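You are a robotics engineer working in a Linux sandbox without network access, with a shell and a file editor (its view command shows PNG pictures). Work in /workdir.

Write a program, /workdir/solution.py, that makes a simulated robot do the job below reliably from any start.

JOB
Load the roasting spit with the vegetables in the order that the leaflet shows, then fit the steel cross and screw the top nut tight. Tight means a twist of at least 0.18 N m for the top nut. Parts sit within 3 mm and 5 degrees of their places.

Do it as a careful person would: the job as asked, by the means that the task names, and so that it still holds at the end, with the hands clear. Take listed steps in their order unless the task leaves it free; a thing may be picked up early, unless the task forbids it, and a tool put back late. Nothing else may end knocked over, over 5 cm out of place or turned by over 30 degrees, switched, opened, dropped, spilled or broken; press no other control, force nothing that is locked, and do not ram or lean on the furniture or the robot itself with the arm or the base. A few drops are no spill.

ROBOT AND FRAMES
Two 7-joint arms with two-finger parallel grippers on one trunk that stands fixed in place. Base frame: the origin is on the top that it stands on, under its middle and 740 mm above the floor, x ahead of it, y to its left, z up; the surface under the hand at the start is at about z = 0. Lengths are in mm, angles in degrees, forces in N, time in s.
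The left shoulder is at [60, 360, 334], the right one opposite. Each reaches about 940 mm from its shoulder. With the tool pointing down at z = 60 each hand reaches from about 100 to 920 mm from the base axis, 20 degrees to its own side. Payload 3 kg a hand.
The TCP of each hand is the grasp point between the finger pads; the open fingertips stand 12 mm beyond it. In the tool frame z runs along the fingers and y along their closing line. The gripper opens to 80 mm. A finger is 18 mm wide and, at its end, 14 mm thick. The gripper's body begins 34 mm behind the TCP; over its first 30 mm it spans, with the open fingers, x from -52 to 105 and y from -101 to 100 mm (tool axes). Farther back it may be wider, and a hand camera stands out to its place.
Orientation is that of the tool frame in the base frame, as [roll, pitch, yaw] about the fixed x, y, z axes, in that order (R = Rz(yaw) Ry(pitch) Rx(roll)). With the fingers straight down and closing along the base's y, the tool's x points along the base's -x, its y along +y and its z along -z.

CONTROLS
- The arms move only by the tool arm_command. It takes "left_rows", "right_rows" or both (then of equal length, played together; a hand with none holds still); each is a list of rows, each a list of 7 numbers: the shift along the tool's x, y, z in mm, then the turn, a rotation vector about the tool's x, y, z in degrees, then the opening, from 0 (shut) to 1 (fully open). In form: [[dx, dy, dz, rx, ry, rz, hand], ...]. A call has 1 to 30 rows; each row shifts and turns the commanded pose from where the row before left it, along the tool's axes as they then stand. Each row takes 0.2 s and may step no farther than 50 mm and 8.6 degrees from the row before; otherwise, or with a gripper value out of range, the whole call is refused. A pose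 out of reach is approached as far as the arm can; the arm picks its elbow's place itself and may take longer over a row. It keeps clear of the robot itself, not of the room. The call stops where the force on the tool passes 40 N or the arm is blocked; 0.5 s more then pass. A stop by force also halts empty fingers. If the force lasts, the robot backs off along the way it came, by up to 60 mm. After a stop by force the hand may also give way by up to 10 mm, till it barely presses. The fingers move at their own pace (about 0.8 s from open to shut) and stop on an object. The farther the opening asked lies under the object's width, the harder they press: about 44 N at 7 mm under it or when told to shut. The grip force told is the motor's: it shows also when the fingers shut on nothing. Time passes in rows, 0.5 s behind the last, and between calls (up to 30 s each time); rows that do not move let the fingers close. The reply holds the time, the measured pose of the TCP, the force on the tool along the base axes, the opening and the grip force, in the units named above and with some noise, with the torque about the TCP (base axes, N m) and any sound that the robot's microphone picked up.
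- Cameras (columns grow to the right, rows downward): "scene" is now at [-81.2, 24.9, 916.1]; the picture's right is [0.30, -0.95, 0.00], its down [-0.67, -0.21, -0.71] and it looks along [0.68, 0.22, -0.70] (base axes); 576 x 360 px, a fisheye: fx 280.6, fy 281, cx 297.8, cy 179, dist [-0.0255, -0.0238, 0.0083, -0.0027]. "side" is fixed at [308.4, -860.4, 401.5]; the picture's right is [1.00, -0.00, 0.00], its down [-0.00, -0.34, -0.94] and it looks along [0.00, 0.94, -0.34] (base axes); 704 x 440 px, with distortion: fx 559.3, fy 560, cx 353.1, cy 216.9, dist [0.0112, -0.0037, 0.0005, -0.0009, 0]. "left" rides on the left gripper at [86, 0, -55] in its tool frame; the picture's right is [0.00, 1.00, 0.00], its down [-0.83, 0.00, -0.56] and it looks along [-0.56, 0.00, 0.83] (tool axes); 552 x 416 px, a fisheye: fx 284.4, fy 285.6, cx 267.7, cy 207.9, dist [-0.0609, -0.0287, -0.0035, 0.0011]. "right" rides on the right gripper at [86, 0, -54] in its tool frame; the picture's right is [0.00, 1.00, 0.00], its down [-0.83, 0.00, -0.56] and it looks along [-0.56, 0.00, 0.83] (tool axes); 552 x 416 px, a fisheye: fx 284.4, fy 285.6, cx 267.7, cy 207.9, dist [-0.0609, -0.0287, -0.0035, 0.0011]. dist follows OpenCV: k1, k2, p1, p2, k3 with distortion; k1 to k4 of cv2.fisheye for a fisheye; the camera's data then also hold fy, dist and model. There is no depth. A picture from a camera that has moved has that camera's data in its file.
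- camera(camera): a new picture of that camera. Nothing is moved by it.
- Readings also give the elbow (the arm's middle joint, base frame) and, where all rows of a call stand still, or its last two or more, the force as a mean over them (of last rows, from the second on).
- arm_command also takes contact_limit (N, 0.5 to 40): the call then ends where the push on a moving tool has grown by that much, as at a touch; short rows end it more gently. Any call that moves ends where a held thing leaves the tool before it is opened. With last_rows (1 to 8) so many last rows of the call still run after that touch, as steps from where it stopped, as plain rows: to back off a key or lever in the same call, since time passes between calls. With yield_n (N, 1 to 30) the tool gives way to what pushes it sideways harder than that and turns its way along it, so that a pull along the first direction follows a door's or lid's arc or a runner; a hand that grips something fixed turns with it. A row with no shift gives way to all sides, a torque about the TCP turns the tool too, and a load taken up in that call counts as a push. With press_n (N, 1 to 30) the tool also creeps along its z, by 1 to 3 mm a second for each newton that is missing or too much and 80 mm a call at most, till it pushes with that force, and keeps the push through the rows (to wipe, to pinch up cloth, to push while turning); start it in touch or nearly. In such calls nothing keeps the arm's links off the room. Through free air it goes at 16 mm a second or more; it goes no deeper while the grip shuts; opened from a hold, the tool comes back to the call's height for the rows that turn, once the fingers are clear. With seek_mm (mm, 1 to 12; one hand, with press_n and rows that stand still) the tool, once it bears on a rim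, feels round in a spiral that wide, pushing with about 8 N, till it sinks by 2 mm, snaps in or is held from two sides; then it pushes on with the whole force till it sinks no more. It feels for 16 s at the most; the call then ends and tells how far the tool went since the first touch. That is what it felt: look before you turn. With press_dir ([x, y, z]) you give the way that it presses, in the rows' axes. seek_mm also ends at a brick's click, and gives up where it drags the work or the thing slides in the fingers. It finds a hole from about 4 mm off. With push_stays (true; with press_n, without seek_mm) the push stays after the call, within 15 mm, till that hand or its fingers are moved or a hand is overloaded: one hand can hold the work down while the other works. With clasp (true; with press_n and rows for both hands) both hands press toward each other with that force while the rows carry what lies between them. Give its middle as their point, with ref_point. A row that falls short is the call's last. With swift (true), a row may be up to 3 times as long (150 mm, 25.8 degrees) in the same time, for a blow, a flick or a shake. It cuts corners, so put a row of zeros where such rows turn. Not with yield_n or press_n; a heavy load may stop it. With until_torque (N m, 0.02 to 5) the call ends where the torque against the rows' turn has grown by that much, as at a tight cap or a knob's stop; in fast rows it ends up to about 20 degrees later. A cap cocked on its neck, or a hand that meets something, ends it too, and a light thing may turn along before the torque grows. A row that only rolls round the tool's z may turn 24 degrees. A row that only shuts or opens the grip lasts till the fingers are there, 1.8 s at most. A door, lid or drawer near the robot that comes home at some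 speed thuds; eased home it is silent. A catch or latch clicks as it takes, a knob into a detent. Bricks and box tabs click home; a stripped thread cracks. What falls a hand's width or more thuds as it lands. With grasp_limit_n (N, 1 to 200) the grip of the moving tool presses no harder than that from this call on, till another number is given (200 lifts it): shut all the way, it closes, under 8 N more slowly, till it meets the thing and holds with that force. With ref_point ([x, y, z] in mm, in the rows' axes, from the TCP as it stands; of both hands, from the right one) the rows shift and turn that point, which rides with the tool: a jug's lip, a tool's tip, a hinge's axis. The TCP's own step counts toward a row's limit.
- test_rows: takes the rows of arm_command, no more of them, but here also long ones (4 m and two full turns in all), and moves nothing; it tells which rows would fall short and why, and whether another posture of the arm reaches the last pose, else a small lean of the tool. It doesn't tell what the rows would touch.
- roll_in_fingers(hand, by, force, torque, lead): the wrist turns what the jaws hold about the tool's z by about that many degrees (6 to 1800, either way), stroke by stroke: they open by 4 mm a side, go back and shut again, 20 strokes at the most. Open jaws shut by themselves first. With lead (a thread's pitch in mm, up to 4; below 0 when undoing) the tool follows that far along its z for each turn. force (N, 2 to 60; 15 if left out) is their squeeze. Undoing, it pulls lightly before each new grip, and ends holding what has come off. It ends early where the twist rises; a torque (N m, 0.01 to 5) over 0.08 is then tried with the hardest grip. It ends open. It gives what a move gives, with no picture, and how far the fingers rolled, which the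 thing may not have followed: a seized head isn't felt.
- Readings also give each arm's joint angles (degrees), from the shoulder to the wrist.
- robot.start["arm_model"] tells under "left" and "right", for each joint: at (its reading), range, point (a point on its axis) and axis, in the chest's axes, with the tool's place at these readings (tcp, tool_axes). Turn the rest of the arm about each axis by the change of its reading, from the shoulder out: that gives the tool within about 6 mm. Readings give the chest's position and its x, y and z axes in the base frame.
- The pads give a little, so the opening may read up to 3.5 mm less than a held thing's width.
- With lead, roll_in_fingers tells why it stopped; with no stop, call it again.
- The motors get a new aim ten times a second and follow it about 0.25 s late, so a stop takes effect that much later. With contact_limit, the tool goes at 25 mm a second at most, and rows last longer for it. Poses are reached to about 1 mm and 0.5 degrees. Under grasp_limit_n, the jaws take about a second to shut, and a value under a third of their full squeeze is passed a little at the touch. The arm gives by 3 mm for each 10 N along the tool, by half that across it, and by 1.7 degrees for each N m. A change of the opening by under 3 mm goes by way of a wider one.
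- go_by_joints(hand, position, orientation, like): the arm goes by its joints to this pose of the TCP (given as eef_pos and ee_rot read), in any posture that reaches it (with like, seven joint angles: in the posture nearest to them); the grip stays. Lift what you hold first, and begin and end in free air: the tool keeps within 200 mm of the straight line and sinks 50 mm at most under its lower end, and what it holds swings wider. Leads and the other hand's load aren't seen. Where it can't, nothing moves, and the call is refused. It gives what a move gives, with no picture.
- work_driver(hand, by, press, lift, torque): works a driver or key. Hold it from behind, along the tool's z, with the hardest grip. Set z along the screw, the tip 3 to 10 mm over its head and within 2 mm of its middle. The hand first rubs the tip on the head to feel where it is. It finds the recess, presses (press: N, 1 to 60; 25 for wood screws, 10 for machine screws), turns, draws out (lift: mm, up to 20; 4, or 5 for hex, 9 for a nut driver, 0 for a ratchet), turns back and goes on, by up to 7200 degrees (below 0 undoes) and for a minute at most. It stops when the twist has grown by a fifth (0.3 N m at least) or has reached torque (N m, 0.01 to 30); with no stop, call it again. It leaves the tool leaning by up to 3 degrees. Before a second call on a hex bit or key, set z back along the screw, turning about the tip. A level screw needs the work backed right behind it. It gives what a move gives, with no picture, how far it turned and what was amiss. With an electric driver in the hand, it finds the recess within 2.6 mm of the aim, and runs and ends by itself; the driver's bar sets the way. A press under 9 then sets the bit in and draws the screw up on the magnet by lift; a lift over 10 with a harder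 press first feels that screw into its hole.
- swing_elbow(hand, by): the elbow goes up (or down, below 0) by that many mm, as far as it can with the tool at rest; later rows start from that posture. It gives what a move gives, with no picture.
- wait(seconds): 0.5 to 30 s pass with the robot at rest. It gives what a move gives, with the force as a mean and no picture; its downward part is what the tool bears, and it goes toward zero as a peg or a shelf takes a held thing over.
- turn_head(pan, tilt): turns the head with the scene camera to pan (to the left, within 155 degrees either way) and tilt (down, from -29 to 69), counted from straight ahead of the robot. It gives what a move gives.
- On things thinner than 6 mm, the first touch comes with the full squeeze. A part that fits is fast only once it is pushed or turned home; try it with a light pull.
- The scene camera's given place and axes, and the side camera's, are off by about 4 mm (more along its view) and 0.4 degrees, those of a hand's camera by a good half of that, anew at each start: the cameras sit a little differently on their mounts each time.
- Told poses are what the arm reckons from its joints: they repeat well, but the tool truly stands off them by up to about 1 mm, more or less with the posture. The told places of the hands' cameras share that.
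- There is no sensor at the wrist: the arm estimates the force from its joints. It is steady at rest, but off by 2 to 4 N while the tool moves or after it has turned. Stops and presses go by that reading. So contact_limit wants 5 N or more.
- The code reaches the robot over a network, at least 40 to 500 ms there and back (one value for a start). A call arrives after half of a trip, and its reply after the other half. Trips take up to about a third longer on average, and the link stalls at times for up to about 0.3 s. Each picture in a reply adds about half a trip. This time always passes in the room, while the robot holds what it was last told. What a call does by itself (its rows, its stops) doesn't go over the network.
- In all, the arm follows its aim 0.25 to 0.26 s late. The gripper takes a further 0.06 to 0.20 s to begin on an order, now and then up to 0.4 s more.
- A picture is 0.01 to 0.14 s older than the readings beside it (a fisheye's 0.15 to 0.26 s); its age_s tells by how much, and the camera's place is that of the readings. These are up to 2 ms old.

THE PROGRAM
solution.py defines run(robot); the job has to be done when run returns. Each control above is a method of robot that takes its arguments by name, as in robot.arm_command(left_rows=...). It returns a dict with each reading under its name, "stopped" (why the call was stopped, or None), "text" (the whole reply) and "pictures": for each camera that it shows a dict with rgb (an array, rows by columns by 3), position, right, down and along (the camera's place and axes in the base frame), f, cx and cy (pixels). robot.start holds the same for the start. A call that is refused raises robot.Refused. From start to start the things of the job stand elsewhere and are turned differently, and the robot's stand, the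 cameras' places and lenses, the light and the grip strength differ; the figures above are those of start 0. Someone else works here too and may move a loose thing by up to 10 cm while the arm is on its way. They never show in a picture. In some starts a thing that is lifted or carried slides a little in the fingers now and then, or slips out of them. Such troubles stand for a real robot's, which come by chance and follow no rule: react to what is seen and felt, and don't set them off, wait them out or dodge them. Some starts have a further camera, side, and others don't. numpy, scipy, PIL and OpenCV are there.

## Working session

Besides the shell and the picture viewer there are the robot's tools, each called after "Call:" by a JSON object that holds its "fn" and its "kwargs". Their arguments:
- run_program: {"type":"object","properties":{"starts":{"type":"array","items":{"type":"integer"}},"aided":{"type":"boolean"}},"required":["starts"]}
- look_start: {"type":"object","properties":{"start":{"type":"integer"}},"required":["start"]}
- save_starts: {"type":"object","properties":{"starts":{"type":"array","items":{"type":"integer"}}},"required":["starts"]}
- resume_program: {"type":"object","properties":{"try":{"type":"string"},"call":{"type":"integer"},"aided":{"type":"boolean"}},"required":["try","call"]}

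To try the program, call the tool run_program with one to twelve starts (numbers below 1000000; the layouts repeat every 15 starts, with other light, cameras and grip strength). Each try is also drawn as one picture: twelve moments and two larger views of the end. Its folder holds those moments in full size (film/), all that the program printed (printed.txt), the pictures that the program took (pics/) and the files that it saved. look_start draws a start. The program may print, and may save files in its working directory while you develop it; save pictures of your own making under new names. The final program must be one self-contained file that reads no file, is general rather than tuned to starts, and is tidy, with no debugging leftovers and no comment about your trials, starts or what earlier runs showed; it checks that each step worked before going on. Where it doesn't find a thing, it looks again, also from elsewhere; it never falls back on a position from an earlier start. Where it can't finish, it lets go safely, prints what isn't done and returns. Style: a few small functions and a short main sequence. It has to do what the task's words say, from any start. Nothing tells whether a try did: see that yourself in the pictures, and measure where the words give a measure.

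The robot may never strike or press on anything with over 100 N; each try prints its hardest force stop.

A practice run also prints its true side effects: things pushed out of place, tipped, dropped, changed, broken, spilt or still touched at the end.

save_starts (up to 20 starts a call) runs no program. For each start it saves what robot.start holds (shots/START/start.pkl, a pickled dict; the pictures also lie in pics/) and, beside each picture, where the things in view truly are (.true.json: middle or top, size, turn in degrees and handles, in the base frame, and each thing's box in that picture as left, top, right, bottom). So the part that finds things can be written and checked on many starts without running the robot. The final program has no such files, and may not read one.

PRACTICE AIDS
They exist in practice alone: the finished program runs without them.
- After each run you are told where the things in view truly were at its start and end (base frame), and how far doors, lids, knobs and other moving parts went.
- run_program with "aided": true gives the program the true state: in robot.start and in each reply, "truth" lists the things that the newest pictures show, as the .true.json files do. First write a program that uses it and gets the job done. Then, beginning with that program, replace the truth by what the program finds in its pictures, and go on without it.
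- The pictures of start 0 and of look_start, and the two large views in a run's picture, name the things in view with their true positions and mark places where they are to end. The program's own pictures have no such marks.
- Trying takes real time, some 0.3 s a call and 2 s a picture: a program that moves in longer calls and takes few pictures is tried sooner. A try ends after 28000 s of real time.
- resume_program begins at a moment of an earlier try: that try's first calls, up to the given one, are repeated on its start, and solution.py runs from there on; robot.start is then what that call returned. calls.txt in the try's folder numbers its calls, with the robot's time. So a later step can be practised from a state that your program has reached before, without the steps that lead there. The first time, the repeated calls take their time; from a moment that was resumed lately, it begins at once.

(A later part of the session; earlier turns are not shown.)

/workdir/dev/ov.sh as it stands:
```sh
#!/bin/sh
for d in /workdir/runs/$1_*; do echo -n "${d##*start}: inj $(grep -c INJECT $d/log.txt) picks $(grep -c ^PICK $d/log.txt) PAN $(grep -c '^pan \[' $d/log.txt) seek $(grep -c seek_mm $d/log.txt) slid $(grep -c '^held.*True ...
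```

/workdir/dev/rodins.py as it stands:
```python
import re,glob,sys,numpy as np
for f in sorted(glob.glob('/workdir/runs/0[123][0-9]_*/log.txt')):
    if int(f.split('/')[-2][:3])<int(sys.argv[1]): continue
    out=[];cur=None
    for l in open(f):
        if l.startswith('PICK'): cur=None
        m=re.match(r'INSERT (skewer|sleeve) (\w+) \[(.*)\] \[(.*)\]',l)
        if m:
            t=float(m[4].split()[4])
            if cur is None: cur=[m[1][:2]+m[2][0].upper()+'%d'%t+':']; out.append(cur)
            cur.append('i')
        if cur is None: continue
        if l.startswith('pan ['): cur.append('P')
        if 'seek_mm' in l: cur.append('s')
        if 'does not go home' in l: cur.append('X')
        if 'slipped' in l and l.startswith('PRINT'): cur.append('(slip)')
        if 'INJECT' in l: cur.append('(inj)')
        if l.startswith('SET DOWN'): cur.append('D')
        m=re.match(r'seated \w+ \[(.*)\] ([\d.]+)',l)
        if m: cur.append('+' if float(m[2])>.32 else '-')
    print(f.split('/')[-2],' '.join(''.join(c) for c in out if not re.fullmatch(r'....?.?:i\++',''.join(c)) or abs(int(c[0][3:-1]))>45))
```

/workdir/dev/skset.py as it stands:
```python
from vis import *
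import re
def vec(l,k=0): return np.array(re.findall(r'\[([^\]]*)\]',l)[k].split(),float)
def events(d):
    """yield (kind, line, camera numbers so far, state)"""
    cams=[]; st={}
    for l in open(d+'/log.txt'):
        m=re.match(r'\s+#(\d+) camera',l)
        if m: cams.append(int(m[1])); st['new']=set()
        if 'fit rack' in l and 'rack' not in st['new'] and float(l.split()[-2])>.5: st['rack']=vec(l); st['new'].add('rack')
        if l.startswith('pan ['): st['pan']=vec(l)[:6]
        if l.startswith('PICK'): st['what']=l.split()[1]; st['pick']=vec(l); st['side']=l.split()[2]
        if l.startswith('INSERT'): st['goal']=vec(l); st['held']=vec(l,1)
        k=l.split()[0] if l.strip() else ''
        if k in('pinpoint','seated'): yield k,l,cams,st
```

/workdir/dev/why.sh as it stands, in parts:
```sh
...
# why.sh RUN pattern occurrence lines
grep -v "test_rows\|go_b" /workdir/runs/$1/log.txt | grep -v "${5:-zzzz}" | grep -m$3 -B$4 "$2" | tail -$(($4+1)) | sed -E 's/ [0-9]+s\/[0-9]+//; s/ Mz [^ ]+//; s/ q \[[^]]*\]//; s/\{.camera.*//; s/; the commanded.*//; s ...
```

Call:
{"fn": "run_program", "kwargs": {"starts": [72,73,74,75,76,77,78,79,80,81,82,83]}}

```text
start 72: the program ran to its end; ended at 1070 s after 597 calls; force stops 0; side effects: none; picture: runs/027_start72/film.png
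truly, at the start (base frame, mm): spit pan middle [313.0, 89.0, 88.0], turned -99.0 degrees; post sleeve middle [420.0, -246.0, 101.0], turned -100.0 degrees; skewer middle [450.0, -83.0, 81.0], turned -100.0 degrees; new potato middle [241.0, 283.0, 27.0], turned -83.0 degrees; carrot chunk middle [315.0, 289.0, 22.0], turned -83.0 degrees; red onion middle [389.0, 295.0, 25.0], turned -83.0 degrees; skewer middle [443.0, -123.0, 81.0], turned -100.0 degrees; red onion middle [373.0, 370.0, 25.0], turned -3.0 degrees; carrot chunk middle [300.0, 364.0, 22.0], turned -3.0 degrees; new potato middle [226.0, 358.0, 27.0], turned -3.0 degrees; skewer middle [436.0, -162.0, 81.0], turned -100.0 degrees; new potato middle [223.0, 434.0, 27.0], turned 77.0 degrees; carrot chunk middle [296.0, 440.0, 22.0], turned 77.0 degrees; red onion middle [370.0, 446.0, 25.0], turned 77.0 degrees; skewer middle [430.0, -201.0, 81.0], turned -100.0 degrees; red onion middle [355.0, 520.0, 25.0], turned 157.0 degrees
truly, at the end (base frame, mm): spit pan middle [313.0, 89.0, 88.0], turned -99.0 degrees; post sleeve middle [313.0, 89.0, 79.0], turned -70.0 degrees; skewer middle [266.0, 56.0, 87.0], turned -25.0 degrees; new potato middle [279.0, 137.0, 56.0], turned -93.0 degrees; carrot chunk middle [360.0, 123.0, 85.0], turned -137.0 degrees; red onion middle [360.0, 123.0, 54.0], turned 163.0 degrees; skewer middle [360.0, 123.0, 87.0], turned -56.0 degrees; red onion middle [347.0, 41.0, 120.0], turned -41.0 degrees; carrot chunk middle [279.0, 137.0, 89.0], turned -12.0 degrees; new potato middle [346.0, 43.0, 56.0], turned -72.0 degrees; skewer middle [279.0, 137.0, 87.0], turned -11.0 degrees; new potato middle [266.0, 55.0, 118.0], turned -38.0 degrees; carrot chunk middle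 [348.0, 42.0, 89.0], turned 6.0 degrees; red onion middle [279.0, 136.0, 120.0], turned 68.0 degrees; skewer middle [347.0, 42.0, 87.0], turned -10.0 degrees; red onion middle [266.0, 55.0, 54.0], turned 43.0 degrees
Done: the spit is loaded and its nut is tight.

start 73: the program ran to its end; ended at 506 s after 308 calls; force stops 0; side effects: none; picture: runs/027_start73/film.png
truly, at the start (base frame, mm): spit pan middle [264.0, -7.0, 88.0], turned -89.0 degrees; post sleeve middle [404.0, -377.0, 101.0], turned -104.0 degrees; skewer middle [444.0, -216.0, 81.0], turned -104.0 degrees; new potato middle [238.0, 170.0, 27.0], turned -97.0 degrees; carrot chunk middle [311.0, 158.0, 22.0], turned -97.0 degrees; red onion middle [384.0, 146.0, 25.0], turned -97.0 degrees; skewer middle [435.0, -255.0, 81.0], turned -104.0 degrees; red onion middle [388.0, 222.0, 25.0], turned -17.0 degrees; carrot chunk middle [315.0, 234.0, 22.0], turned -17.0 degrees; new potato middle [242.0, 246.0, 27.0], turned -17.0 degrees; skewer middle [426.0, -294.0, 81.0], turned -104.0 degrees; new potato middle [257.0, 321.0, 27.0], turned 63.0 degrees; carrot chunk middle [330.0, 309.0, 22.0], turned 63.0 degrees; red onion middle [403.0, 296.0, 25.0], turned 63.0 degrees; skewer middle [416.0, -333.0, 81.0], turned -104.0 degrees; red onion middle [407.0, 373.0, 25.0], turned 143.0 degrees
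truly, at the end (base frame, mm): spit pan middle [264.0, -7.0, 88.0], turned -89.0 degrees; post sleeve middle [264.0, -7.0, 79.0], turned -59.0 degrees; skewer middle [367.0, 22.0, 3.0], turned -167.0 degrees; new potato middle [238.0, 170.0, 27.0], turned -97.0 degrees; carrot chunk middle [311.0, 158.0, 22.0], turned -97.0 degrees; red onion middle [384.0, 146.0, 25.0], turned -97.0 degrees; skewer middle [304.0, 33.0, 87.0], turned -104.0 degrees; red onion middle [388.0, 222.0, 25.0], turned -17.0 degrees; carrot chunk middle [315.0, 234.0, 22.0], turned -17.0 degrees; new potato middle [242.0, 246.0, 27.0], turned -17.0 degrees; skewer middle [222.0, 33.0, 87.0], turned 1.0 degrees; new potato middle [257.0, 321.0, 27.0], turned 63.0 degrees; carrot chunk middle [330.0, 309.0, 22.0], turned 63.0 degrees; red onion middle [403.0, 296.0, 25.0], turned 63.0 degrees; skewer middle [224.0, -48.0, 87.0], turned -45.0 degrees; red onion middle [407.0, 373.0, 25.0], turned 143.0 degrees
Stopped: no skewer is to be found within reach. Not fitted: skewer, onion, potato, onion, potato, carrot, carrot, carrot, carrot, potato, onion, potato, onion, cross, nut

start 74: the program ran to its end; ended at 1276 s after 632 calls; force stops 0; side effects: none; picture: runs/027_start74/film.png
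truly, at the start (base frame, mm): spit pan middle [275.0, -15.0, 88.0], turned -100.0 degrees; post sleeve middle [406.0, -389.0, 101.0], turned -87.0 degrees; skewer middle [399.0, -223.0, 81.0], turned -87.0 degrees; new potato middle [219.0, 187.0, 27.0], turned -96.0 degrees; carrot chunk middle [292.0, 176.0, 22.0], turned -96.0 degrees; red onion middle [365.0, 165.0, 25.0], turned -96.0 degrees; skewer middle [401.0, -263.0, 81.0], turned -87.0 degrees; red onion middle [367.0, 241.0, 25.0], turned -16.0 degrees; carrot chunk middle [294.0, 252.0, 22.0], turned -16.0 degrees; new potato middle [221.0, 263.0, 27.0], turned -16.0 degrees; skewer middle [403.0, -303.0, 81.0], turned -87.0 degrees; new potato middle [235.0, 338.0, 27.0], turned 64.0 degrees; carrot chunk middle [309.0, 327.0, 22.0], turned 64.0 degrees; red onion middle [382.0, 316.0, 25.0], turned 64.0 degrees; skewer middle [405.0, -343.0, 81.0], turned -87.0 degrees; red onion middle [384.0, 392.0, 25.0], turned 144.0 degrees
truly, at the end (base frame, mm): spit pan middle [275.0, -15.0, 88.0], turned -100.0 degrees; post sleeve middle [275.0, -15.0, 79.0], turned -55.0 degrees; skewer middle [323.0, 18.0, 87.0], turned -85.0 degrees; new potato middle [242.0, 33.0, 56.0], turned -62.0 degrees; carrot chunk middle [324.0, 19.0, 85.0], turned -167.0 degrees; red onion middle [323.0, 19.0, 54.0], turned 178.0 degrees; skewer middle [242.0, 32.0, 87.0], turned -11.0 degrees; red onion middle [227.0, -49.0, 54.0], turned -100.0 degrees; carrot chunk middle [243.0, 33.0, 89.0], turned 18.0 degrees; new potato middle [309.0, -62.0, 56.0], turned -12.0 degrees; skewer middle [228.0, -48.0, 87.0], turned -59.0 degrees; new potato middle [324.0, 19.0, 118.0], turned -36.0 degrees; carrot chunk middle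 [228.0, -47.0, 85.0], turned -33.0 degrees; red onion middle [309.0, -63.0, 120.0], turned 40.0 degrees; skewer middle [308.0, -62.0, 87.0], turned 5.0 degrees; red onion middle [242.0, 33.0, 120.0], turned 148.0 degrees
Done: the spit is loaded and its nut is tight.

start 75: the program ran to its end; ended at 1172 s after 622 calls; force stops 0; side effects: none; picture: runs/027_start75/film.png
truly, at the start (base frame, mm): spit pan middle [282.0, -10.0, 88.0], turned -91.0 degrees; post sleeve middle [427.0, -395.0, 101.0], turned -88.0 degrees; skewer middle [423.0, -229.0, 81.0], turned -88.0 degrees; new potato middle [190.0, 220.0, 27.0], turned -108.0 degrees; carrot chunk middle [259.0, 194.0, 22.0], turned -108.0 degrees; red onion middle [329.0, 168.0, 25.0], turned -108.0 degrees; skewer middle [424.0, -269.0, 81.0], turned -88.0 degrees; red onion middle [347.0, 242.0, 25.0], turned -28.0 degrees; carrot chunk middle [278.0, 268.0, 22.0], turned -28.0 degrees; new potato middle [208.0, 294.0, 27.0], turned -28.0 degrees; skewer middle [425.0, -309.0, 81.0], turned -88.0 degrees; new potato middle [238.0, 365.0, 27.0], turned 52.0 degrees; carrot chunk middle [307.0, 338.0, 22.0], turned 52.0 degrees; red onion middle [376.0, 312.0, 25.0], turned 52.0 degrees; skewer middle [427.0, -349.0, 81.0], turned -88.0 degrees; red onion middle [395.0, 386.0, 25.0], turned 132.0 degrees
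truly, at the end (base frame, mm): spit pan middle [282.0, -10.0, 88.0], turned -91.0 degrees; post sleeve middle [282.0, -10.0, 79.0], turned -61.0 degrees; skewer middle [324.0, 30.0, 87.0], turned -76.0 degrees; new potato middle [241.0, 32.0, 56.0], turned -94.0 degrees; carrot chunk middle [324.0, 30.0, 85.0], turned -159.0 degrees; red onion middle [325.0, 30.0, 54.0], turned -75.0 degrees; skewer middle [242.0, 31.0, 87.0], turned -1.0 degrees; red onion middle [242.0, 31.0, 120.0], turned 18.0 degrees; carrot chunk middle [242.0, 31.0, 89.0], turned 1.0 degrees; new potato middle [323.0, -52.0, 56.0], turned -23.0 degrees; skewer middle [241.0, -51.0, 87.0], turned -47.0 degrees; new potato middle [325.0, 30.0, 118.0], turned 127.0 degrees; carrot chunk middle [241.0, -51.0, 85.0], turned -21.0 degrees; red onion middle [323.0, -52.0, 120.0], turned 36.0 degrees; skewer middle [322.0, -52.0, 87.0], turned -1.0 degrees; red onion middle [240.0, -51.0, 54.0], turned 61.0 degrees
Done: the spit is loaded and its nut is tight.

start 76: the program ran to its end; ended at 989 s after 601 calls; force stops 0; side effects: none; picture: runs/027_start76/film.png
truly, at the start (base frame, mm): spit pan middle [271.0, -25.0, 88.0], turned -99.0 degrees; post sleeve middle [389.0, -399.0, 101.0], turned -97.0 degrees; skewer middle [410.0, -235.0, 81.0], turned -97.0 degrees; new potato middle [177.0, 232.0, 27.0], turned -114.0 degrees; carrot chunk middle [244.0, 200.0, 22.0], turned -114.0 degrees; red onion middle [311.0, 168.0, 25.0], turned -114.0 degrees; skewer middle [405.0, -275.0, 81.0], turned -97.0 degrees; red onion middle [335.0, 240.0, 25.0], turned -34.0 degrees; carrot chunk middle [269.0, 272.0, 22.0], turned -34.0 degrees; new potato middle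 [202.0, 304.0, 27.0], turned -34.0 degrees; skewer middle [401.0, -314.0, 81.0], turned -97.0 degrees; new potato middle [238.0, 372.0, 27.0], turned 46.0 degrees; carrot chunk middle [305.0, 339.0, 22.0], turned 46.0 degrees; red onion middle [371.0, 307.0, 25.0], turned 46.0 degrees; skewer middle [396.0, -354.0, 81.0], turned -97.0 degrees; red onion middle [396.0, 379.0, 25.0], turned 126.0 degrees
truly, at the end (base frame, mm): spit pan middle [271.0, -25.0, 88.0], turned -99.0 degrees; post sleeve middle [271.0, -25.0, 79.0], turned -71.0 degrees; skewer middle [318.0, 9.0, 87.0], turned -85.0 degrees; new potato middle [238.0, 22.0, 56.0], turned -72.0 degrees; carrot chunk middle [319.0, 9.0, 85.0], turned -166.0 degrees; red onion middle [319.0, 9.0, 54.0], turned 178.0 degrees; skewer middle [237.0, 23.0, 87.0], turned -10.0 degrees; red onion middle [224.0, -57.0, 54.0], turned -104.0 degrees; carrot chunk middle [238.0, 23.0, 89.0], turned 14.0 degrees; new potato middle [304.0, -72.0, 56.0], turned -5.0 degrees; skewer middle [224.0, -58.0, 87.0], turned -56.0 degrees; new potato middle [317.0, 9.0, 118.0], turned 112.0 degrees; carrot chunk middle [223.0, -57.0, 85.0], turned -35.0 degrees; red onion middle [305.0, -73.0, 120.0], turned 22.0 degrees; skewer middle [305.0, -72.0, 87.0], turned -10.0 degrees; red onion middle [238.0, 23.0, 120.0], turned 43.0 degrees
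Done: the spit is loaded and its nut is tight.

start 77: the program ran to its end; ended at 1041 s after 608 calls; force stops 0; side effects: none; picture: runs/027_start77/film.png
truly, at the start (base frame, mm): spit pan middle [342.0, -23.0, 88.0], turned -88.0 degrees; post sleeve middle [405.0, -348.0, 101.0], turned -100.0 degrees; skewer middle [435.0, -185.0, 81.0], turned -100.0 degrees; new potato middle [240.0, 177.0, 27.0], turned -99.0 degrees; carrot chunk middle [313.0, 163.0, 22.0], turned -99.0 degrees; red onion middle [386.0, 148.0, 25.0], turned -99.0 degrees; skewer middle [428.0, -225.0, 81.0], turned -100.0 degrees; red onion middle [392.0, 224.0, 25.0], turned -19.0 degrees; carrot chunk middle [319.0, 239.0, 22.0], turned -19.0 degrees; new potato middle [247.0, 253.0, 27.0], turned -19.0 degrees; skewer middle [421.0, -264.0, 81.0], turned -100.0 degrees; new potato middle [265.0, 328.0, 27.0], turned 61.0 degrees; carrot chunk middle [337.0, 313.0, 22.0], turned 61.0 degrees; red onion middle [410.0, 298.0, 25.0], turned 61.0 degrees; skewer middle [414.0, -304.0, 81.0], turned -100.0 degrees; red onion middle [416.0, 374.0, 25.0], turned 141.0 degrees
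truly, at the end (base frame, mm): spit pan middle [342.0, -23.0, 88.0], turned -88.0 degrees; post sleeve middle [342.0, -24.0, 79.0], turned -72.0 degrees; skewer middle [381.0, 19.0, 87.0], turned -88.0 degrees; new potato middle [300.0, 17.0, 56.0], turned -81.0 degrees; carrot chunk middle [380.0, 19.0, 85.0], turned -111.0 degrees; red onion middle [381.0, 19.0, 54.0], turned -159.0 degrees; skewer middle [300.0, 16.0, 87.0], turned 3.0 degrees; red onion middle [303.0, -66.0, 54.0], turned -92.0 degrees; carrot chunk middle [301.0, 16.0, 89.0], turned 28.0 degrees; new potato middle [384.0, -63.0, 56.0], turned -3.0 degrees; skewer middle [302.0, -66.0, 87.0], turned -43.0 degrees; new potato middle [380.0, 20.0, 118.0], turned -24.0 degrees; carrot chunk middle [303.0, -65.0, 85.0], turned -27.0 degrees; red onion middle [383.0, -64.0, 120.0], turned 41.0 degrees; skewer middle [384.0, -63.0, 87.0], turned 2.0 degrees; red onion middle [301.0, 16.0, 120.0], turned 72.0 degrees
Done: the spit is loaded and its nut is tight.

start 78: the program ran to its end; ended at 228 s after 143 calls; force stops 0; side effects: none; picture: runs/027_start78/film.png
truly, at the start (base frame, mm): spit pan middle [287.0, -13.0, 88.0], turned -81.0 degrees; post sleeve middle [413.0, -355.0, 101.0], turned -81.0 degrees; skewer middle [390.0, -191.0, 81.0], turned -81.0 degrees; new potato middle [242.0, 223.0, 27.0], turned -102.0 degrees; carrot chunk middle [314.0, 205.0, 22.0], turned -102.0 degrees; red onion middle [386.0, 188.0, 25.0], turned -102.0 degrees; skewer middle [396.0, -231.0, 81.0], turned -81.0 degrees; red onion middle [395.0, 263.0, 25.0], turned -22.0 degrees; carrot chunk middle [323.0, 281.0, 22.0], turned -22.0 degrees; new potato middle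 [251.0, 299.0, 27.0], turned -22.0 degrees; skewer middle [402.0, -270.0, 81.0], turned -81.0 degrees; new potato middle [273.0, 372.0, 27.0], turned 58.0 degrees; carrot chunk middle [345.0, 354.0, 22.0], turned 58.0 degrees; red onion middle [416.0, 336.0, 25.0], turned 58.0 degrees; skewer middle [408.0, -310.0, 81.0], turned -81.0 degrees; red onion middle [426.0, 412.0, 25.0], turned 138.0 degrees
truly, at the end (base frame, mm): spit pan middle [287.0, -13.0, 88.0], turned -81.0 degrees; post sleeve middle [226.0, -452.0, 9.0], turned 44.0 degrees; skewer middle [389.0, -192.0, 81.0], turned -81.0 degrees; new potato middle [242.0, 223.0, 27.0], turned -102.0 degrees; carrot chunk middle [314.0, 205.0, 22.0], turned -102.0 degrees; red onion middle [386.0, 188.0, 25.0], turned -102.0 degrees; skewer middle [395.0, -231.0, 81.0], turned -81.0 degrees; red onion middle [395.0, 263.0, 25.0], turned -22.0 degrees; carrot chunk middle [323.0, 281.0, 22.0], turned -22.0 degrees; new potato middle [251.0, 299.0, 27.0], turned -22.0 degrees; skewer middle [400.0, -271.0, 81.0], turned -81.0 degrees; new potato middle [273.0, 372.0, 27.0], turned 58.0 degrees; carrot chunk middle [345.0, 354.0, 22.0], turned 58.0 degrees; red onion middle [416.0, 336.0, 25.0], turned 58.0 degrees; skewer middle [404.0, -311.0, 81.0], turned -81.0 degrees; red onion middle [426.0, 412.0, 25.0], turned 138.0 degrees
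Stopped: the right arm stopped short. Not fitted: sleeve, skewer, skewer, skewer, skewer, onion, potato, onion, potato, carrot, carrot, carrot, carrot, potato, onion, potato, onion, cross, nut

start 79: the program ran to its end; ended at 1080 s after 605 calls; force stops 0; side effects: none; picture: runs/027_start79/film.png
truly, at the start (base frame, mm): spit pan middle [261.0, -20.0, 88.0], turned -83.0 degrees; post sleeve middle [425.0, -258.0, 101.0], turned -91.0 degrees; skewer middle [428.0, -93.0, 81.0], turned -91.0 degrees; new potato middle [259.0, 167.0, 27.0], turned -85.0 degrees; carrot chunk middle [333.0, 170.0, 22.0], turned -85.0 degrees; red onion middle [407.0, 174.0, 25.0], turned -85.0 degrees; skewer middle [428.0, -133.0, 81.0], turned -91.0 degrees; red onion middle [395.0, 249.0, 25.0], turned -5.0 degrees; carrot chunk middle [321.0, 246.0, 22.0], turned -5.0 degrees; new potato middle [247.0, 243.0, 27.0], turned -5.0 degrees; skewer middle [427.0, -173.0, 81.0], turned -91.0 degrees; new potato middle [247.0, 319.0, 27.0], turned 75.0 degrees; carrot chunk middle [321.0, 322.0, 22.0], turned 75.0 degrees; red onion middle [395.0, 325.0, 25.0], turned 75.0 degrees; skewer middle [427.0, -213.0, 81.0], turned -91.0 degrees; red onion middle [383.0, 400.0, 25.0], turned 155.0 degrees
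truly, at the end (base frame, mm): spit pan middle [261.0, -20.0, 88.0], turned -83.0 degrees; post sleeve middle [261.0, -21.0, 79.0], turned -53.0 degrees; skewer middle [296.0, 26.0, 87.0], turned -68.0 degrees; new potato middle [215.0, 16.0, 56.0], turned -77.0 degrees; carrot chunk middle [294.0, 26.0, 85.0], turned -138.0 degrees; red onion middle [295.0, 25.0, 54.0], turned -167.0 degrees; skewer middle [215.0, 15.0, 87.0], turned 6.0 degrees; red onion middle [226.0, -66.0, 54.0], turned -87.0 degrees; carrot chunk middle [216.0, 15.0, 89.0], turned 47.0 degrees; new potato middle [305.0, -56.0, 56.0], turned 1.0 degrees; skewer middle [225.0, -66.0, 87.0], turned -38.0 degrees; new potato middle [294.0, 25.0, 118.0], turned -9.0 degrees; carrot chunk middle [226.0, -65.0, 85.0], turned -23.0 degrees; red onion middle [216.0, 15.0, 120.0], turned 82.0 degrees; skewer middle [306.0, -56.0, 87.0], turned 8.0 degrees; red onion middle [306.0, -56.0, 120.0], turned 132.0 degrees
Done: the spit is loaded and its nut is tight.

start 80: the program ran to its end; ended at 1642 s after 858 calls; force stops 0; side effects: none; picture: runs/027_start80/film.png
truly, at the start (base frame, mm): spit pan middle [349.0, -20.0, 88.0], turned -100.0 degrees; post sleeve middle [439.0, -380.0, 101.0], turned -87.0 degrees; skewer middle [432.0, -215.0, 81.0], turned -87.0 degrees; new potato middle [293.0, 169.0, 27.0], turned -90.0 degrees; carrot chunk middle [367.0, 167.0, 22.0], turned -90.0 degrees; red onion middle [441.0, 164.0, 25.0], turned -90.0 degrees; skewer middle [434.0, -255.0, 81.0], turned -87.0 degrees; red onion middle [434.0, 240.0, 25.0], turned -10.0 degrees; carrot chunk middle [360.0, 243.0, 22.0], turned -10.0 degrees; new potato middle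 [286.0, 245.0, 27.0], turned -10.0 degrees; skewer middle [436.0, -295.0, 81.0], turned -87.0 degrees; new potato middle [291.0, 321.0, 27.0], turned 70.0 degrees; carrot chunk middle [365.0, 319.0, 22.0], turned 70.0 degrees; red onion middle [439.0, 316.0, 25.0], turned 70.0 degrees; skewer middle [438.0, -334.0, 81.0], turned -87.0 degrees; red onion middle [433.0, 392.0, 25.0], turned 150.0 degrees
truly, at the end (base frame, mm): spit pan middle [268.0, -3.0, 88.0], turned -105.0 degrees; post sleeve middle [268.0, -4.0, 79.0], turned -106.0 degrees; skewer middle [318.0, 25.0, 87.0], turned -76.0 degrees; new potato middle [240.0, 47.0, 56.0], turned -105.0 degrees; carrot chunk middle [318.0, 26.0, 85.0], turned -166.0 degrees; red onion middle [318.0, 25.0, 54.0], turned 165.0 degrees; skewer middle [240.0, 47.0, 87.0], turned -18.0 degrees; red onion middle [217.0, -33.0, 54.0], turned -115.0 degrees; carrot chunk middle [240.0, 46.0, 89.0], turned 36.0 degrees; new potato middle [218.0, -31.0, 118.0], turned -6.0 degrees; skewer middle [218.0, -32.0, 87.0], turned -75.0 degrees; new potato middle [296.0, -53.0, 56.0], turned 52.0 degrees; carrot chunk middle [218.0, -32.0, 85.0], turned -38.0 degrees; red onion middle [240.0, 45.0, 120.0], turned 52.0 degrees; skewer middle [297.0, -54.0, 87.0], turned 0.0 degrees; red onion middle [297.0, -55.0, 120.0], turned 105.0 degrees
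Done: the spit is loaded and its nut is tight.

start 81: the program ran to its end; ended at 1200 s after 603 calls; force stops 0; side effects: none; picture: runs/027_start81/film.png
truly, at the start (base frame, mm): spit pan middle [322.0, -35.0, 88.0], turned -87.0 degrees; post sleeve middle [392.0, -352.0, 101.0], turned -104.0 degrees; skewer middle [433.0, -192.0, 81.0], turned -104.0 degrees; new potato middle [181.0, 216.0, 27.0], turned -115.0 degrees; carrot chunk middle [247.0, 182.0, 22.0], turned -115.0 degrees; red onion middle [313.0, 147.0, 25.0], turned -115.0 degrees; skewer middle [423.0, -231.0, 81.0], turned -104.0 degrees; red onion middle [340.0, 218.0, 25.0], turned -35.0 degrees; carrot chunk middle [274.0, 253.0, 22.0], turned -35.0 degrees; new potato middle [209.0, 287.0, 27.0], turned -35.0 degrees; skewer middle [414.0, -270.0, 81.0], turned -104.0 degrees; new potato middle [247.0, 353.0, 27.0], turned 45.0 degrees; carrot chunk middle [312.0, 319.0, 22.0], turned 45.0 degrees; red onion middle [378.0, 284.0, 25.0], turned 45.0 degrees; skewer middle [404.0, -309.0, 81.0], turned -104.0 degrees; red onion middle [405.0, 356.0, 25.0], turned 125.0 degrees
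truly, at the end (base frame, mm): spit pan middle [322.0, -35.0, 88.0], turned -87.0 degrees; post sleeve middle [323.0, -34.0, 79.0], turned -102.0 degrees; skewer middle [361.0, 8.0, 87.0], turned -117.0 degrees; new potato middle [279.0, 4.0, 56.0], turned -82.0 degrees; carrot chunk middle [361.0, 7.0, 85.0], turned -156.0 degrees; red onion middle [362.0, 8.0, 54.0], turned -172.0 degrees; skewer middle [279.0, 4.0, 87.0], turned 2.0 degrees; red onion middle [284.0, -77.0, 54.0], turned -92.0 degrees; carrot chunk middle [280.0, 4.0, 89.0], turned 27.0 degrees; new potato middle [367.0, -73.0, 56.0], turned 44.0 degrees; skewer middle [284.0, -78.0, 87.0], turned -43.0 degrees; new potato middle [361.0, 8.0, 118.0], turned 47.0 degrees; carrot chunk middle [284.0, -78.0, 85.0], turned -27.0 degrees; red onion middle [365.0, -73.0, 120.0], turned 93.0 degrees; skewer middle [366.0, -73.0, 87.0], turned 3.0 degrees; red onion middle [279.0, 3.0, 120.0], turned 53.0 degrees
Done: the spit is loaded and its nut is tight.

start 82: the program ran to its end; ended at 539 s after 314 calls; force stops 0; side effects: none; picture: runs/027_start82/film.png
truly, at the start (base frame, mm): spit pan middle [318.0, 265.0, 88.0], turned -92.0 degrees; post sleeve middle [431.0, -64.0, 101.0], turned -88.0 degrees; skewer middle [426.0, 102.0, 81.0], turned -88.0 degrees; new potato middle [229.0, 459.0, 27.0], turned -72.0 degrees; carrot chunk middle [300.0, 478.0, 22.0], turned -72.0 degrees; red onion middle [371.0, 498.0, 25.0], turned -72.0 degrees; skewer middle [428.0, 62.0, 81.0], turned -88.0 degrees; red onion middle [343.0, 568.0, 25.0], turned 8.0 degrees; carrot chunk middle [271.0, 549.0, 22.0], turned 8.0 degrees; new potato middle [200.0, 529.0, 27.0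], turned 8.0 degrees; skewer middle [429.0, 22.0, 81.0], turned -88.0 degrees; new potato middle [183.0, 603.0, 27.0], turned 88.0 degrees; carrot chunk middle [254.0, 623.0, 22.0], turned 88.0 degrees; red onion middle [326.0, 642.0, 25.0], turned 88.0 degrees; skewer middle [431.0, -18.0, 81.0], turned -88.0 degrees; red onion middle [297.0, 713.0, 25.0], turned 168.0 degrees
truly, at the end (base frame, mm): spit pan middle [318.0, 265.0, 88.0], turned -92.0 degrees; post sleeve middle [318.0, 265.0, 79.0], turned -92.0 degrees; skewer middle [275.0, 226.0, 87.0], turned -17.0 degrees; new potato middle [229.0, 459.0, 27.0], turned -72.0 degrees; carrot chunk middle [300.0, 478.0, 22.0], turned -72.0 degrees; red onion middle [371.0, 498.0, 25.0], turned -72.0 degrees; skewer middle [279.0, 308.0, 87.0], turned -3.0 degrees; red onion middle [343.0, 568.0, 25.0], turned 8.0 degrees; carrot chunk middle [271.0, 549.0, 22.0], turned 8.0 degrees; new potato middle [200.0, 529.0, 27.0], turned 8.0 degrees; skewer middle [219.0, 367.0, 19.0], turned 98.0 degrees; new potato middle [183.0, 603.0, 27.0], turned 88.0 degrees; carrot chunk middle [254.0, 623.0, 22.0], turned 88.0 degrees; red onion middle [326.0, 642.0, 25.0], turned 88.0 degrees; skewer middle [361.0, 304.0, 87.0], turned -48.0 degrees; red onion middle [297.0, 713.0, 25.0], turned 168.0 degrees
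Stopped: no skewer is to be found within reach. Not fitted: skewer, onion, potato, onion, potato, carrot, carrot, carrot, carrot, potato, onion, potato, onion, cross, nut

start 83: the program ran to its end; ended at 1418 s after 769 calls; force stops 0; side effects: none; picture: runs/027_start83/film.png
truly, at the start (base frame, mm): spit pan middle [278.0, 269.0, 88.0], turned -83.0 degrees; post sleeve middle [389.0, -53.0, 101.0], turned -106.0 degrees; skewer middle [437.0, 106.0, 81.0], turned -106.0 degrees; new potato middle [185.0, 478.0, 27.0], turned -89.0 degrees; carrot chunk middle [259.0, 476.0, 22.0], turned -89.0 degrees; red onion middle [333.0, 474.0, 25.0], turned -89.0 degrees; skewer middle [426.0, 67.0, 81.0], turned -106.0 degrees; red onion middle [326.0, 550.0, 25.0], turned -9.0 degrees; carrot chunk middle [252.0, 552.0, 22.0], turned -9.0 degrees; new potato middle [177.0, 554.0, 27.0], turned -9.0 degrees; skewer middle [415.0, 29.0, 81.0], turned -106.0 degrees; new potato middle [182.0, 630.0, 27.0], turned 71.0 degrees; carrot chunk middle [256.0, 628.0, 22.0], turned 71.0 degrees; red onion middle [330.0, 626.0, 25.0], turned 71.0 degrees; skewer middle [404.0, -9.0, 81.0], turned -106.0 degrees; red onion middle [323.0, 702.0, 25.0], turned 151.0 degrees
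truly, at the end (base frame, mm): spit pan middle [278.0, 269.0, 88.0], turned -83.0 degrees; post sleeve middle [278.0, 269.0, 79.0], turned -131.0 degrees; skewer middle [324.0, 233.0, 87.0], turned -52.0 degrees; new potato middle [243.0, 224.0, 118.0], turned 144.0 degrees; carrot chunk middle [323.0, 234.0, 89.0], turned -150.0 degrees; red onion middle [324.0, 235.0, 120.0], turned -127.0 degrees; skewer middle [242.0, 224.0, 87.0], turned -49.0 degrees; red onion middle [233.0, 306.0, 120.0], turned 5.0 degrees; carrot chunk middle [242.0, 224.0, 85.0], turned -76.0 degrees; new potato middle [314.0, 315.0, 118.0], turned -21.0 degrees; skewer middle [233.0, 305.0, 87.0], turned -98.0 degrees; new potato middle [323.0, 233.0, 56.0], turned 28.0 degrees; carrot chunk middle [234.0, 306.0, 89.0], turned -44.0 degrees; red onion middle [242.0, 225.0, 54.0], turned -58.0 degrees; skewer middle [314.0, 315.0, 87.0], turned -53.0 degrees; red onion middle [313.0, 314.0, 54.0], turned -126.0 degrees
Done: the spit is loaded and its nut is tight.
```

```bash
cd /workdir; sh dev/ov.sh 027; python dev/rodins.py 27; f(){ grep -v "every row is in reach\|go_b\|camera" runs/$1/log.txt | awk "/$2/,0" | sed -E 's/ [0-9]+s\/[0-9]+//; s/ Mz [^ ]+//; s/, /,/g; s/; the commanded.*//' | tr -s ' ' | cut -c1-230; }; f 027_start78 "^PICK" | grep -v "^ fit\|^R " | head -70
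```

```text
72: inj 0 picks 20 PAN 2 seek 0 slid 0 leant 0 nut 183.0 | 
73: inj 0 picks 5 PAN 2 seek 0 slid 0 leant 0 nut  |  1 Stopped: no skewer is to be found wi; 1 skewer: it slipped out of the finger;
74: inj 0 picks 21 PAN 2 seek 2 slid 0 leant 0 nut 182.4 |  1 potato: things are not where they we;
75: inj 0 picks 20 PAN 3 seek 0 slid 0 leant 0 nut 184.5 |  1 onion: things are not where they wer;
76: inj 0 picks 21 PAN 2 seek 0 slid 0 leant 0 nut 183.0 |  1 potato: the fingers missed it; 1 potato: things are not where they we;
77: inj 0 picks 20 PAN 2 seek 0 slid 1 leant 0 nut 184.6 |  1 onion: it slipped out of the fingers;
78: inj 0 picks 2 PAN 2 seek 0 slid 0 leant 0 nut  |  1 Stopped: the right arm stopped short; 1 sleeve: it slipped out of the finger; 5 sleeve: the right arm stopped short;
79: inj 0 picks 20 PAN 2 seek 0 slid 0 leant 0 nut 183.6 |  1 potato: things are not where they we;
80: inj 0 picks 26 PAN 3 seek 0 slid 0 leant 0 nut 184.9 |  1 potato: it slipped out of the finger; 2 potato: things are not where they we;
81: inj 0 picks 20 PAN 2 seek 1 slid 0 leant 0 nut 182.4 |  1 potato: things are not where they we;
82: inj 0 picks 5 PAN 2 seek 0 slid 0 leant 0 nut  |  1 Stopped: no skewer is to be found wi; 1 skewer: it slipped out of the finger;
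83: inj 0 picks 25 PAN 2 seek 0 slid 1 leant 0 nut 183.8 |  1 onion: it slipped out of the fingers; 1 potato: things are not where they we; 1 sleeve: it slipped out of the finger;
027_start72 
027_start73 skR0:i(slip)
027_start74 slR0:is+ skR0:is++
027_start75 
027_start76 
027_start77 
027_start78 
027_start79 
027_start80 
027_start81 
027_start82 skR0:i(slip)----
027_start83 slR63:i+
PICK sleeve right [ 415.4 -355.6 101.5 -80.8 1.2 0.9] [ 414.3 -354.4 162. -50.8 1.5 0.1] [ 0. 0. -60.5 0. 0. 0. ]
 #62 arm_ r [481.9,-303.4,224.3] [179.9,1.4,109.2] F [-0.2,0.8,1.6] w 36.0 0.0 q [-6,-12,14,149,2,42,77]
 #65 arm_ r [413.0,-357.6,223.8] [179.6,0.0,129.4] F [0.0,0.4,0.3] w 36.0 0.0 q [6,-25,-6,162,-4,43,54]
 #66 arm_ r [413.3,-357.4,221.6] [179.7,0.0,129.3] F [0.0,0.5,0.3] w 36.0 0.1 q [6,-25,-6,162,-4,42,54]
pinpoint [ 413.5 -356.1 101.5 -80.8 0.2 -0. ] False
 #68 arm_ r [413.3,-356.0,201.5] [-179.8,0.1,129.3] F [-0.2,-0.6,0.1] w 36.0 0.1 q [6,-21,-6,163,-4,38,54]
 #69 arm_ r {'contact_limit': 9} [413.8,-356.0,162.6] [-179.8,0.1,129.3] F [-0.7,1.3,0.0] w 36.0 0.1 q [6,-14,-6,164,-4,30,54]
 #70 arm_ r [413.9,-356.0,162.7] [-179.9,0.1,129.3] F [-0.6,1.3,0.3] w 17.7 31.0 q [6,-14,-6,164,-4,30,54]
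load [ -0.3 0. -61.2 0. 0.1 0. ]
 #71 arm_ r [413.9,-356.0,162.7] [-179.9,0.1,129.3] F [-0.7,1.4,0.4] w 17.7 30.4 q [6,-14,-6,164,-4,30,54]
 #72 arm_ r [412.9,-356.0,324.1] [-179.8,0.1,129.3] F [0.4,0.4,-0.8] w 0.0 23.8 q [5,-35,-4,153,-3,62,54] stopped in row 5 (right hand): the held thing left the tool
PRINT sleeve: it slipped out of the fingers
 #73 arm_ r [412.9,-356.0,324.1] [-179.8,0.1,129.3] F [0.5,0.4,-0.7] w 18.0 0.0 q [5,-35,-4,153,-3,62,54]
 #75 arm_ r [466.9,-276.1,335.5] [180.0,-19.9,180.0] F [-0.3,0.7,0.9] w 18.0 0.1 q [19,-11,-9,128,2,83,10]
 #78 arm_ r [312.8,-306.3,265.0] [-179.6,-50.0,-119.6] F [-0.6,0.0,1.0] w 18.0 0.1 q [29,-18,1,150,-23,93,-22]
 #79 arm_ r [313.3,-306.3,185.0] [179.9,-50.0,-119.4] F [0.3,1.8,0.5] w 18.0 0.1 q [28,-7,1,154,-24,80,-17]
 #82 arm_ r [313.0,-305.7,264.1] [179.9,-49.9,-119.4] F [0.1,1.2,-0.1] w 18.0 0.1 q [28,-18,2,150,-22,93,-22]
 #83 arm_ r [368.5,-444.5,224.9] [180.0,0.1,-89.3] F [-0.5,-0.1,0.7] w 18.0 0.1 q [22,-40,-42,165,-33,52,-81]
 #85 arm_ r [369.0,-444.5,145.0] [179.9,0.0,-89.4] F [0.3,0.9,1.2] w 18.0 0.0 q [6,-18,-26,170,-17,27,-95]
 #88 arm_ r [368.5,-444.7,225.2] [-180.0,0.0,-89.4] F [0.4,-0.6,-0.9] w 18.0 0.1 q [4,-34,-22,167,-17,47,-94]
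 #90 arm_ r [172.7,-554.1,245.5] [-179.9,-24.9,142.9] F [1.1,0.1,-0.6] w 18.0 0.1 q [-57,-38,4,165,-6,77,-16]
 #91 arm_ r [20.9,-513.7,264.8] [179.7,-50.0,15.7] F [0.4,1.3,-1.6] w 18.0 0.0 q [-111,-45,-26,169,12,93,37]
 #94 arm_ r [99.4,-566.2,265.2] [-179.7,-50.0,40.5] F [0.8,2.0,-1.4] w 18.0 0.1 q [-89,-32,-16,162,21,90,32]
 #95 arm_ r [98.5,-566.8,185.0] [-179.7,-50.0,40.4] F [0.9,1.8,-1.8] w 18.0 0.0 q [-86,-18,-18,165,23,76,23]
inspected [ 226. -452.1 9. 44. 0. 88.5] False 4
PICK sleeve right [ 226. -452.1 9. 44. 0. 88.5] [ 266. -493.5 15. 134. 24.5 0. ] [ 49.9 0. -29.3 0. 64. 0. ]
 #98 arm_ r [98.7,-566.7,265.1] [-179.8,-49.9,40.4] F [1.3,2.2,-1.8] w 36.0 0.0 q [-89,-31,-16,162,21,90,32]
 #99 arm_ r [218.9,-557.2,264.2] [-179.6,-49.9,40.4] F [0.6,1.0,-1.0] w 36.0 0.2 q [-78,-34,-4,166,39,82,41]
 #100 arm_ r [342.1,-478.8,264.5] [-179.7,-49.9,40.5] F [-0.6,1.9,-1.1] w 36.0 0.0 q [-60,-41,13,171,65,71,53]
 #101 arm_ r [427.2,-324.8,265.1] [-179.8,-49.9,40.4] F [1.0,1.3,-1.9] w 36.0 0.0 q [-38,-45,38,171,96,55,68]
 #102 arm_ r [436.7,-278.2,263.8] [-179.3,-50.1,-47.0] F [0.6,0.6,-1.2] w 36.0 0.0 q [-63,-41,94,136,164,-33,95] right hand out of reach,approached as far as the arm can: row 12 (row 12: joint 5,6 at its end (1 is at the shoulder)
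PRINT sleeve: the right arm stopped short
 #103 arm_ r [436.9,-278.8,265.6] [-179.2,-50.0,-46.9] F [0.0,0.7,-1.6] w 36.0 0.1 q [-63,-41,93,136,164,-33,94]
 #104 test_rows right right hand would fall short: row 2,3,4 (row 2: joint 5,6 at its end (1 is at the shoulder); short by 71.0 mm and 36.0 degrees; another posture of the arm reaches the last pose)
 #105 test_rows right right hand would fall short: row 2,3,4,5,6 (row 2: joint 5,6 at its end (1 is at the shoulder); short by 32.0 mm and 41.0 degrees; another posture of the arm reaches the last pose)
 #106 test_rows right right hand would fall short: row 2,3,4 (row 2: joint 5,6 at its end (1 is at the shoulder); short by 57.0 mm and 36.0 degrees; another posture of the arm reaches the last pose)
 #107 test_rows right right hand would fall short: row 2,3,4 (row 2: joint 5,6 at its end (1 is at the shoulder); short by 86.0 mm and 31.0 degrees; another posture of the arm reaches the last pose)
 #108 test_rows right right hand would fall short: row 2,3,4 (row 2: joint 5,6 at its end (1 is at the shoulder); short by 96.0 mm and 38.0 degrees; another posture of the arm reaches the last pose)
 #109 test_rows right right hand would fall short: row 2,3,4,5,6,7,8 (row 2: joint 5,6 at its end (1 is at the shoulder); short by 58.0 mm and 42.0 degrees; another posture of the arm reaches the last pose)
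 #110 test_rows right right hand would fall short: row 2,3,4,5,6 (row 2: joint 5,6 at its end (1 is at the shoulder); short by 67.0 mm and 41.0 degrees; another posture of the arm reaches the last pose)
 #111 test_rows right right hand would fall short: row 2,3,4 (row 2: joint 5,6 at its end (1 is at the shoulder); short by 100.0 mm and 31.0 degrees; another posture of the arm reaches the last pose)
 #112 test_rows right right hand would fall short: row 2,3,4 (row 2: joint 5,6 at its end (1 is at the shoulder); short by 94.0 mm and 38.0 degrees; another posture of the arm reaches the last pose)
 #113 test_rows right right hand would fall short: row 2,3,4,5,6,7,8 (row 2: joint 5,6 at its end (1 is at the shoulder); short by 59.0 mm and 42.0 degrees; another posture of the arm reaches the last pose)
 #114 test_rows right right hand would fall short: row 2,3,4,5,6 (row 2: joint 5,6 at its end (1 is at the shoulder); short by 68.0 mm and 41.0 degrees; another posture of the arm reaches the last pose)
 #115 test_rows right right hand would fall short: row 2,3,4,5,6,7,8,9 (row 2: joint 5,6 at its end (1 is at the shoulder); short by 89.0 mm and 38.0 degrees; another posture of the arm reaches the last pose)
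 #116 test_rows right right hand would fall short: row 2,3,4,5,6,7 (row 2: joint 5,6 at its end (1 is at the shoulder); short by 101.0 mm and 36.0 degrees; another posture of the arm reaches the last pose)
 #117 test_rows right right hand would fall short: row 2,3,4,5,6 (row 2: joint 5,6 at its end (1 is at the shoulder); short by 37.0 mm and 36.0 degrees; another posture of the arm reaches the last pose)
 #118 test_rows right right hand would fall short: row 2,3,4 (row 2: joint 5,6 at its end (1 is at the shoulder); short by 104.0 mm and 26.0 degrees; another posture of the arm reaches the last pose)
 #119 test_rows right right hand would fall short: row 2,3,4,5,6 (row 2: joint 5,6 at its end (1 is at the shoulder); short by 36.0 mm and 36.0 degrees; another posture of the arm reaches the last pose)
 #120 test_rows right right hand would fall short: row 2,3,4 (row 2: joint 5,6 at its end (1 is at the shoulder); short by 101.0 mm and 26.0 degrees; another posture of the arm reaches the last pose)
inspected [ 226. -452.1 9. 44. 0. 88.5] True 0
 #121 test_rows right right hand would fall short: row 2,3,4 (row 2: joint 5,6 at its end (1 is at the shoulder); short by 100.0 mm and 44.0 degrees; another posture of the arm reaches the last pose)
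 #122 test_rows right right hand would fall short: row 2,3,4,5,6 (row 2: joint 5,6 at its end (1 is at the shoulder); short by 54.0 mm and 41.0 degrees; another posture of the arm reaches the last pose)
 #123 test_rows right right hand would fall short: row 2,3,4,5,6 (row 2: joint 5,6 at its end (1 is at the shoulder); short by 50.0 mm and 41.0 degrees; another posture of the arm reaches the last pose)
 #124 arm_ r [437.2,-279.7,265.5] [-179.2,-50.0,-46.9] F [0.8,1.6,-1.6] w 36.0 0.1 q [-63,-41,93,136,164,-33,94] right hand out of reach,approached as far as the arm can: row 1 (row 1: joint 5,6 at its end (1 is at the shoulder); 
PRINT sleeve: the right arm stopped short
 #125 test_rows right right hand would fall short: row 2,3,4,5,6,7 (row 2: joint 5,6 at its end (1 is at the shoulder); short by 46.0 mm and 36.0 degrees; another posture of the arm reaches the last pose)
 #126 test_rows right right hand would fall short: row 2,3,4,5,6 (row 2: joint 5,6 at its end (1 is at the shoulder); short by 61.0 mm and 44.0 degrees; another posture of the arm reaches the last pose)
 #127 test_rows right right hand would fall short: row 2,3,4,5,6 (row 2: joint 5,6 at its end (1 is at the shoulder); short by 54.0 mm and 41.0 degrees; another posture of the arm reaches the last pose)
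 #128 test_rows right right hand would fall short: row 2,3,4,5,6 (row 2: joint 5,6 at its end (1 is at the shoulder); short by 50.0 mm and 41.0 degrees; another posture of the arm reaches the last pose)
 #129 arm_ r [437.3,-280.8,266.7] [-179.2,-50.0,-46.9] F [1.2,1.4,-1.8] w 36.0 0.1 q [-63,-40,93,136,164,-33,94] right hand out of reach,approached as far as the arm can: row 1 (row 1: joint 5,6 at its end (1 is at the shoulder); 
PRINT sleeve: the right arm stopped short
 #130 test_rows right right hand would fall short: row 2,3,4,5,6 (row 2: joint 5,6 at its end (1 is at the shoulder); short by 35.0 mm and 6.0 degrees; another posture of the arm reaches the last pose)
 #131 test_rows right right hand would fall short: row 2,3,4,5,6 (row 2: joint 5,6 at its end (1 is at the shoulder); short by 53.0 mm and 41.0 degrees; another posture of the arm reaches the last pose)
 #132 test_rows right right hand would fall short: row 2,3,4,5,6 (row 2: joint 5,6 at its end (1 is at the shoulder); short by 49.0 mm and 41.0 degrees; another posture of the arm reaches the last pose)
 #133 arm_ r [437.8,-281.7,267.6] [-178.8,-49.6,-47.8] F [1.0,1.8,-2.0] w 36.0 0.0 q [-63,-40,93,136,164,-33,94] right hand out of reach,approached as far as the arm can: row 1 (row 1: joint 5,6 at its end (1 is at the shoulder); 
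PRINT sleeve: the right arm stopped short
 #134 test_rows right right hand would fall short: row 2,3,4,5 (row 2: joint 5,6 at its end (1 is at the shoulder); short by 48.0 mm and 37.0 degrees; another posture of the arm reaches the last pose)
 #135 test_rows right right hand would fall short: row 2,3,4,5,6 (row 2: joint 5,6 at its end (1 is at the shoulder); short by 53.0 mm and 41.0 degrees; another posture of the arm reaches the last pose)
 #136 test_rows right right hand would fall short: row 2,3,4,5,6 (row 2: joint 5,6 at its end (1 is at the shoulder); short by 49.0 mm and 41.0 degrees; another posture of the arm reaches the last pose)
```

```bash
cd /workdir; for s in 73 82; do echo == $s; grep -B3 "PRINT skewer: it slipped" runs/027_start$s/log.txt | sed -E 's/ [0-9]+s\/[0-9]+//; s/ Mz [^ ]+//; s/, /,/g; s/; the commanded.*//' | cut -c1-200;  awk '/slipped/,0' runs/027_start$s/log.txt | grep "^inspected\|^PICK\|^PRINT\|^pinpoint" | tr -s ' '; done; cd dev; cat ends.py
```

```text
== 73
   #98 test_rows right every row is in reach
INSERT skewer right [305.2  34.  147.1  76.    0.1   0. ] [ -0.3   0.  -59.6   0.   -0.1   0. ]
   #99 arm_ r  [396.5,-82.2,329.4] [-179.9,0.0,-118.7] F [0.3,-0.4,-0.3] w 0.0 29.7 q [38,-19,1,139,0,60,-22] heard: thud
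PRINT skewer: it slipped out of the fingers
PRINT skewer: it slipped out of the fingers
PICK skewer right [ 435.3 -257.9 81. 76.5 -1.3 -0.3] [ 435.3 -256.6 141. 76.5 -1.3 -0.3] [ 0. 0. -60. 0. 0. 0.]
pinpoint [ 433.2 -255.8 81. 76.5 1. 1.5] False
PICK skewer right [ 426.5 -294.4 80.9 76.5 1.6 1.2] [ 427.3 -296.4 140.9 16.5 -0.2 2. ] [ 0. 0. -60. 0. 0. 0.]
pinpoint [ 424.8 -294.3 80.9 76.9 1.5 1.8] False
PICK skewer right [ 417.2 -335.3 81. 76.9 0.3 0.7] [ 417.9 -335.8 141. 16.9 -0.4 0.6] [ 0. 0. -60. 0. 0. 0.]
pinpoint [ 415.7 -332.8 80.9 76.9 1.1 2. ] False
inspected [368.6 21.4 3. 12.5 0. 90. ] False 4
inspected [369.6 21.6 3. 13.5 0. 91.5] False 4
inspected [369.6 21.6 3. 13.5 0. 91.5] False 4
inspected [368.6 21.4 5. 12.5 0. 90. ] False 4
PRINT Stopped: no skewer is to be found within reach. Not fitted: skewer, onion, potato, onion, potato, carrot, carrot, carrot, carrot, potato, onion, potato, onion, cross, nut
== 82
INSERT skewer right [278.7 308.2 148.3 117.7   0.    0. ] [ -0.4   0.  -60.8   0.   -0.    0. ]
   #128 arm_ r  [373.9,164.2,330.5] [-180.0,0.3,-105.0] F [1.8,2.2,-2.5] w 5.4 26.4 q [62,11,-4,105,1,64,-16]
   #129 arm_ r  [278.3,307.8,330.7] [179.9,0.1,-62.5] F [1.7,3.9,-4.4] w 0.0 19.0 q [70,28,2,79,-1,73,-45] heard: thud
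PRINT skewer: it slipped out of the fingers
PRINT skewer: it slipped out of the fingers
PICK skewer right [430.1 62.1 80.9 -87.5 -1.9 -0.8] [431. 60.1 140.9 32.5 0.2 2. ] [ 0. 0. -60. 0. 0. 0.]
pinpoint [427.4 61.7 81. -87.5 -1.7 -1.7] False
PICK skewer right [429.7 101.1 80.9 -87.5 -1.3 0.1] [429.7 99.7 140.9 2.5 0.1 1.3] [ 0. 0. -60. 0. 0. 0.]
pinpoint [424.3 101.3 80.9 -87.5 -1.8 -0.9] False
inspected [218.2 368.3 20. 44.5 0. 76.5] False 4
inspected [217.5 367.6 19. 45. 0. 78. ] False 4
inspected [217.7 368.7 20. 45. 0. 78. ] False 4
inspected [217.5 369. 20. 45. 0. 76.5] False 4
PRINT Stopped: no skewer is to be found within reach. Not fitted: skewer, onion, potato, onion, potato, carrot, carrot, carrot, carrot, potato, onion, potato, onion, cross, nut
from skset import *
ims=[]
for d in sorted(glob.glob('/workdir/runs/%s_*'%sys.argv[1])):
    r=Run(d); last=None
    for k,l,cams,st in events(d):
        if k=='seated': last=(cams[-1],st['pan'],l.split()[1])
    pic=r.pic(last[0]); c=pic.project(raised(last[1],140)[:3]); x,y=int(c.real),int(c.imag)
    im=np.pad(nice(pic.data['rgb']),((150,150),(150,150),(0,0)))[y+20:y+260,x:x+300]; im=cv2.resize(im,(420,336),interpolation=cv2.INTER_CUBIC); cv2.putText(im,d.split('start')[1]+' '+last[2],(5,20),0,.7,(0,255,0),2); ims.append(im)
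tile(ims,4)
```

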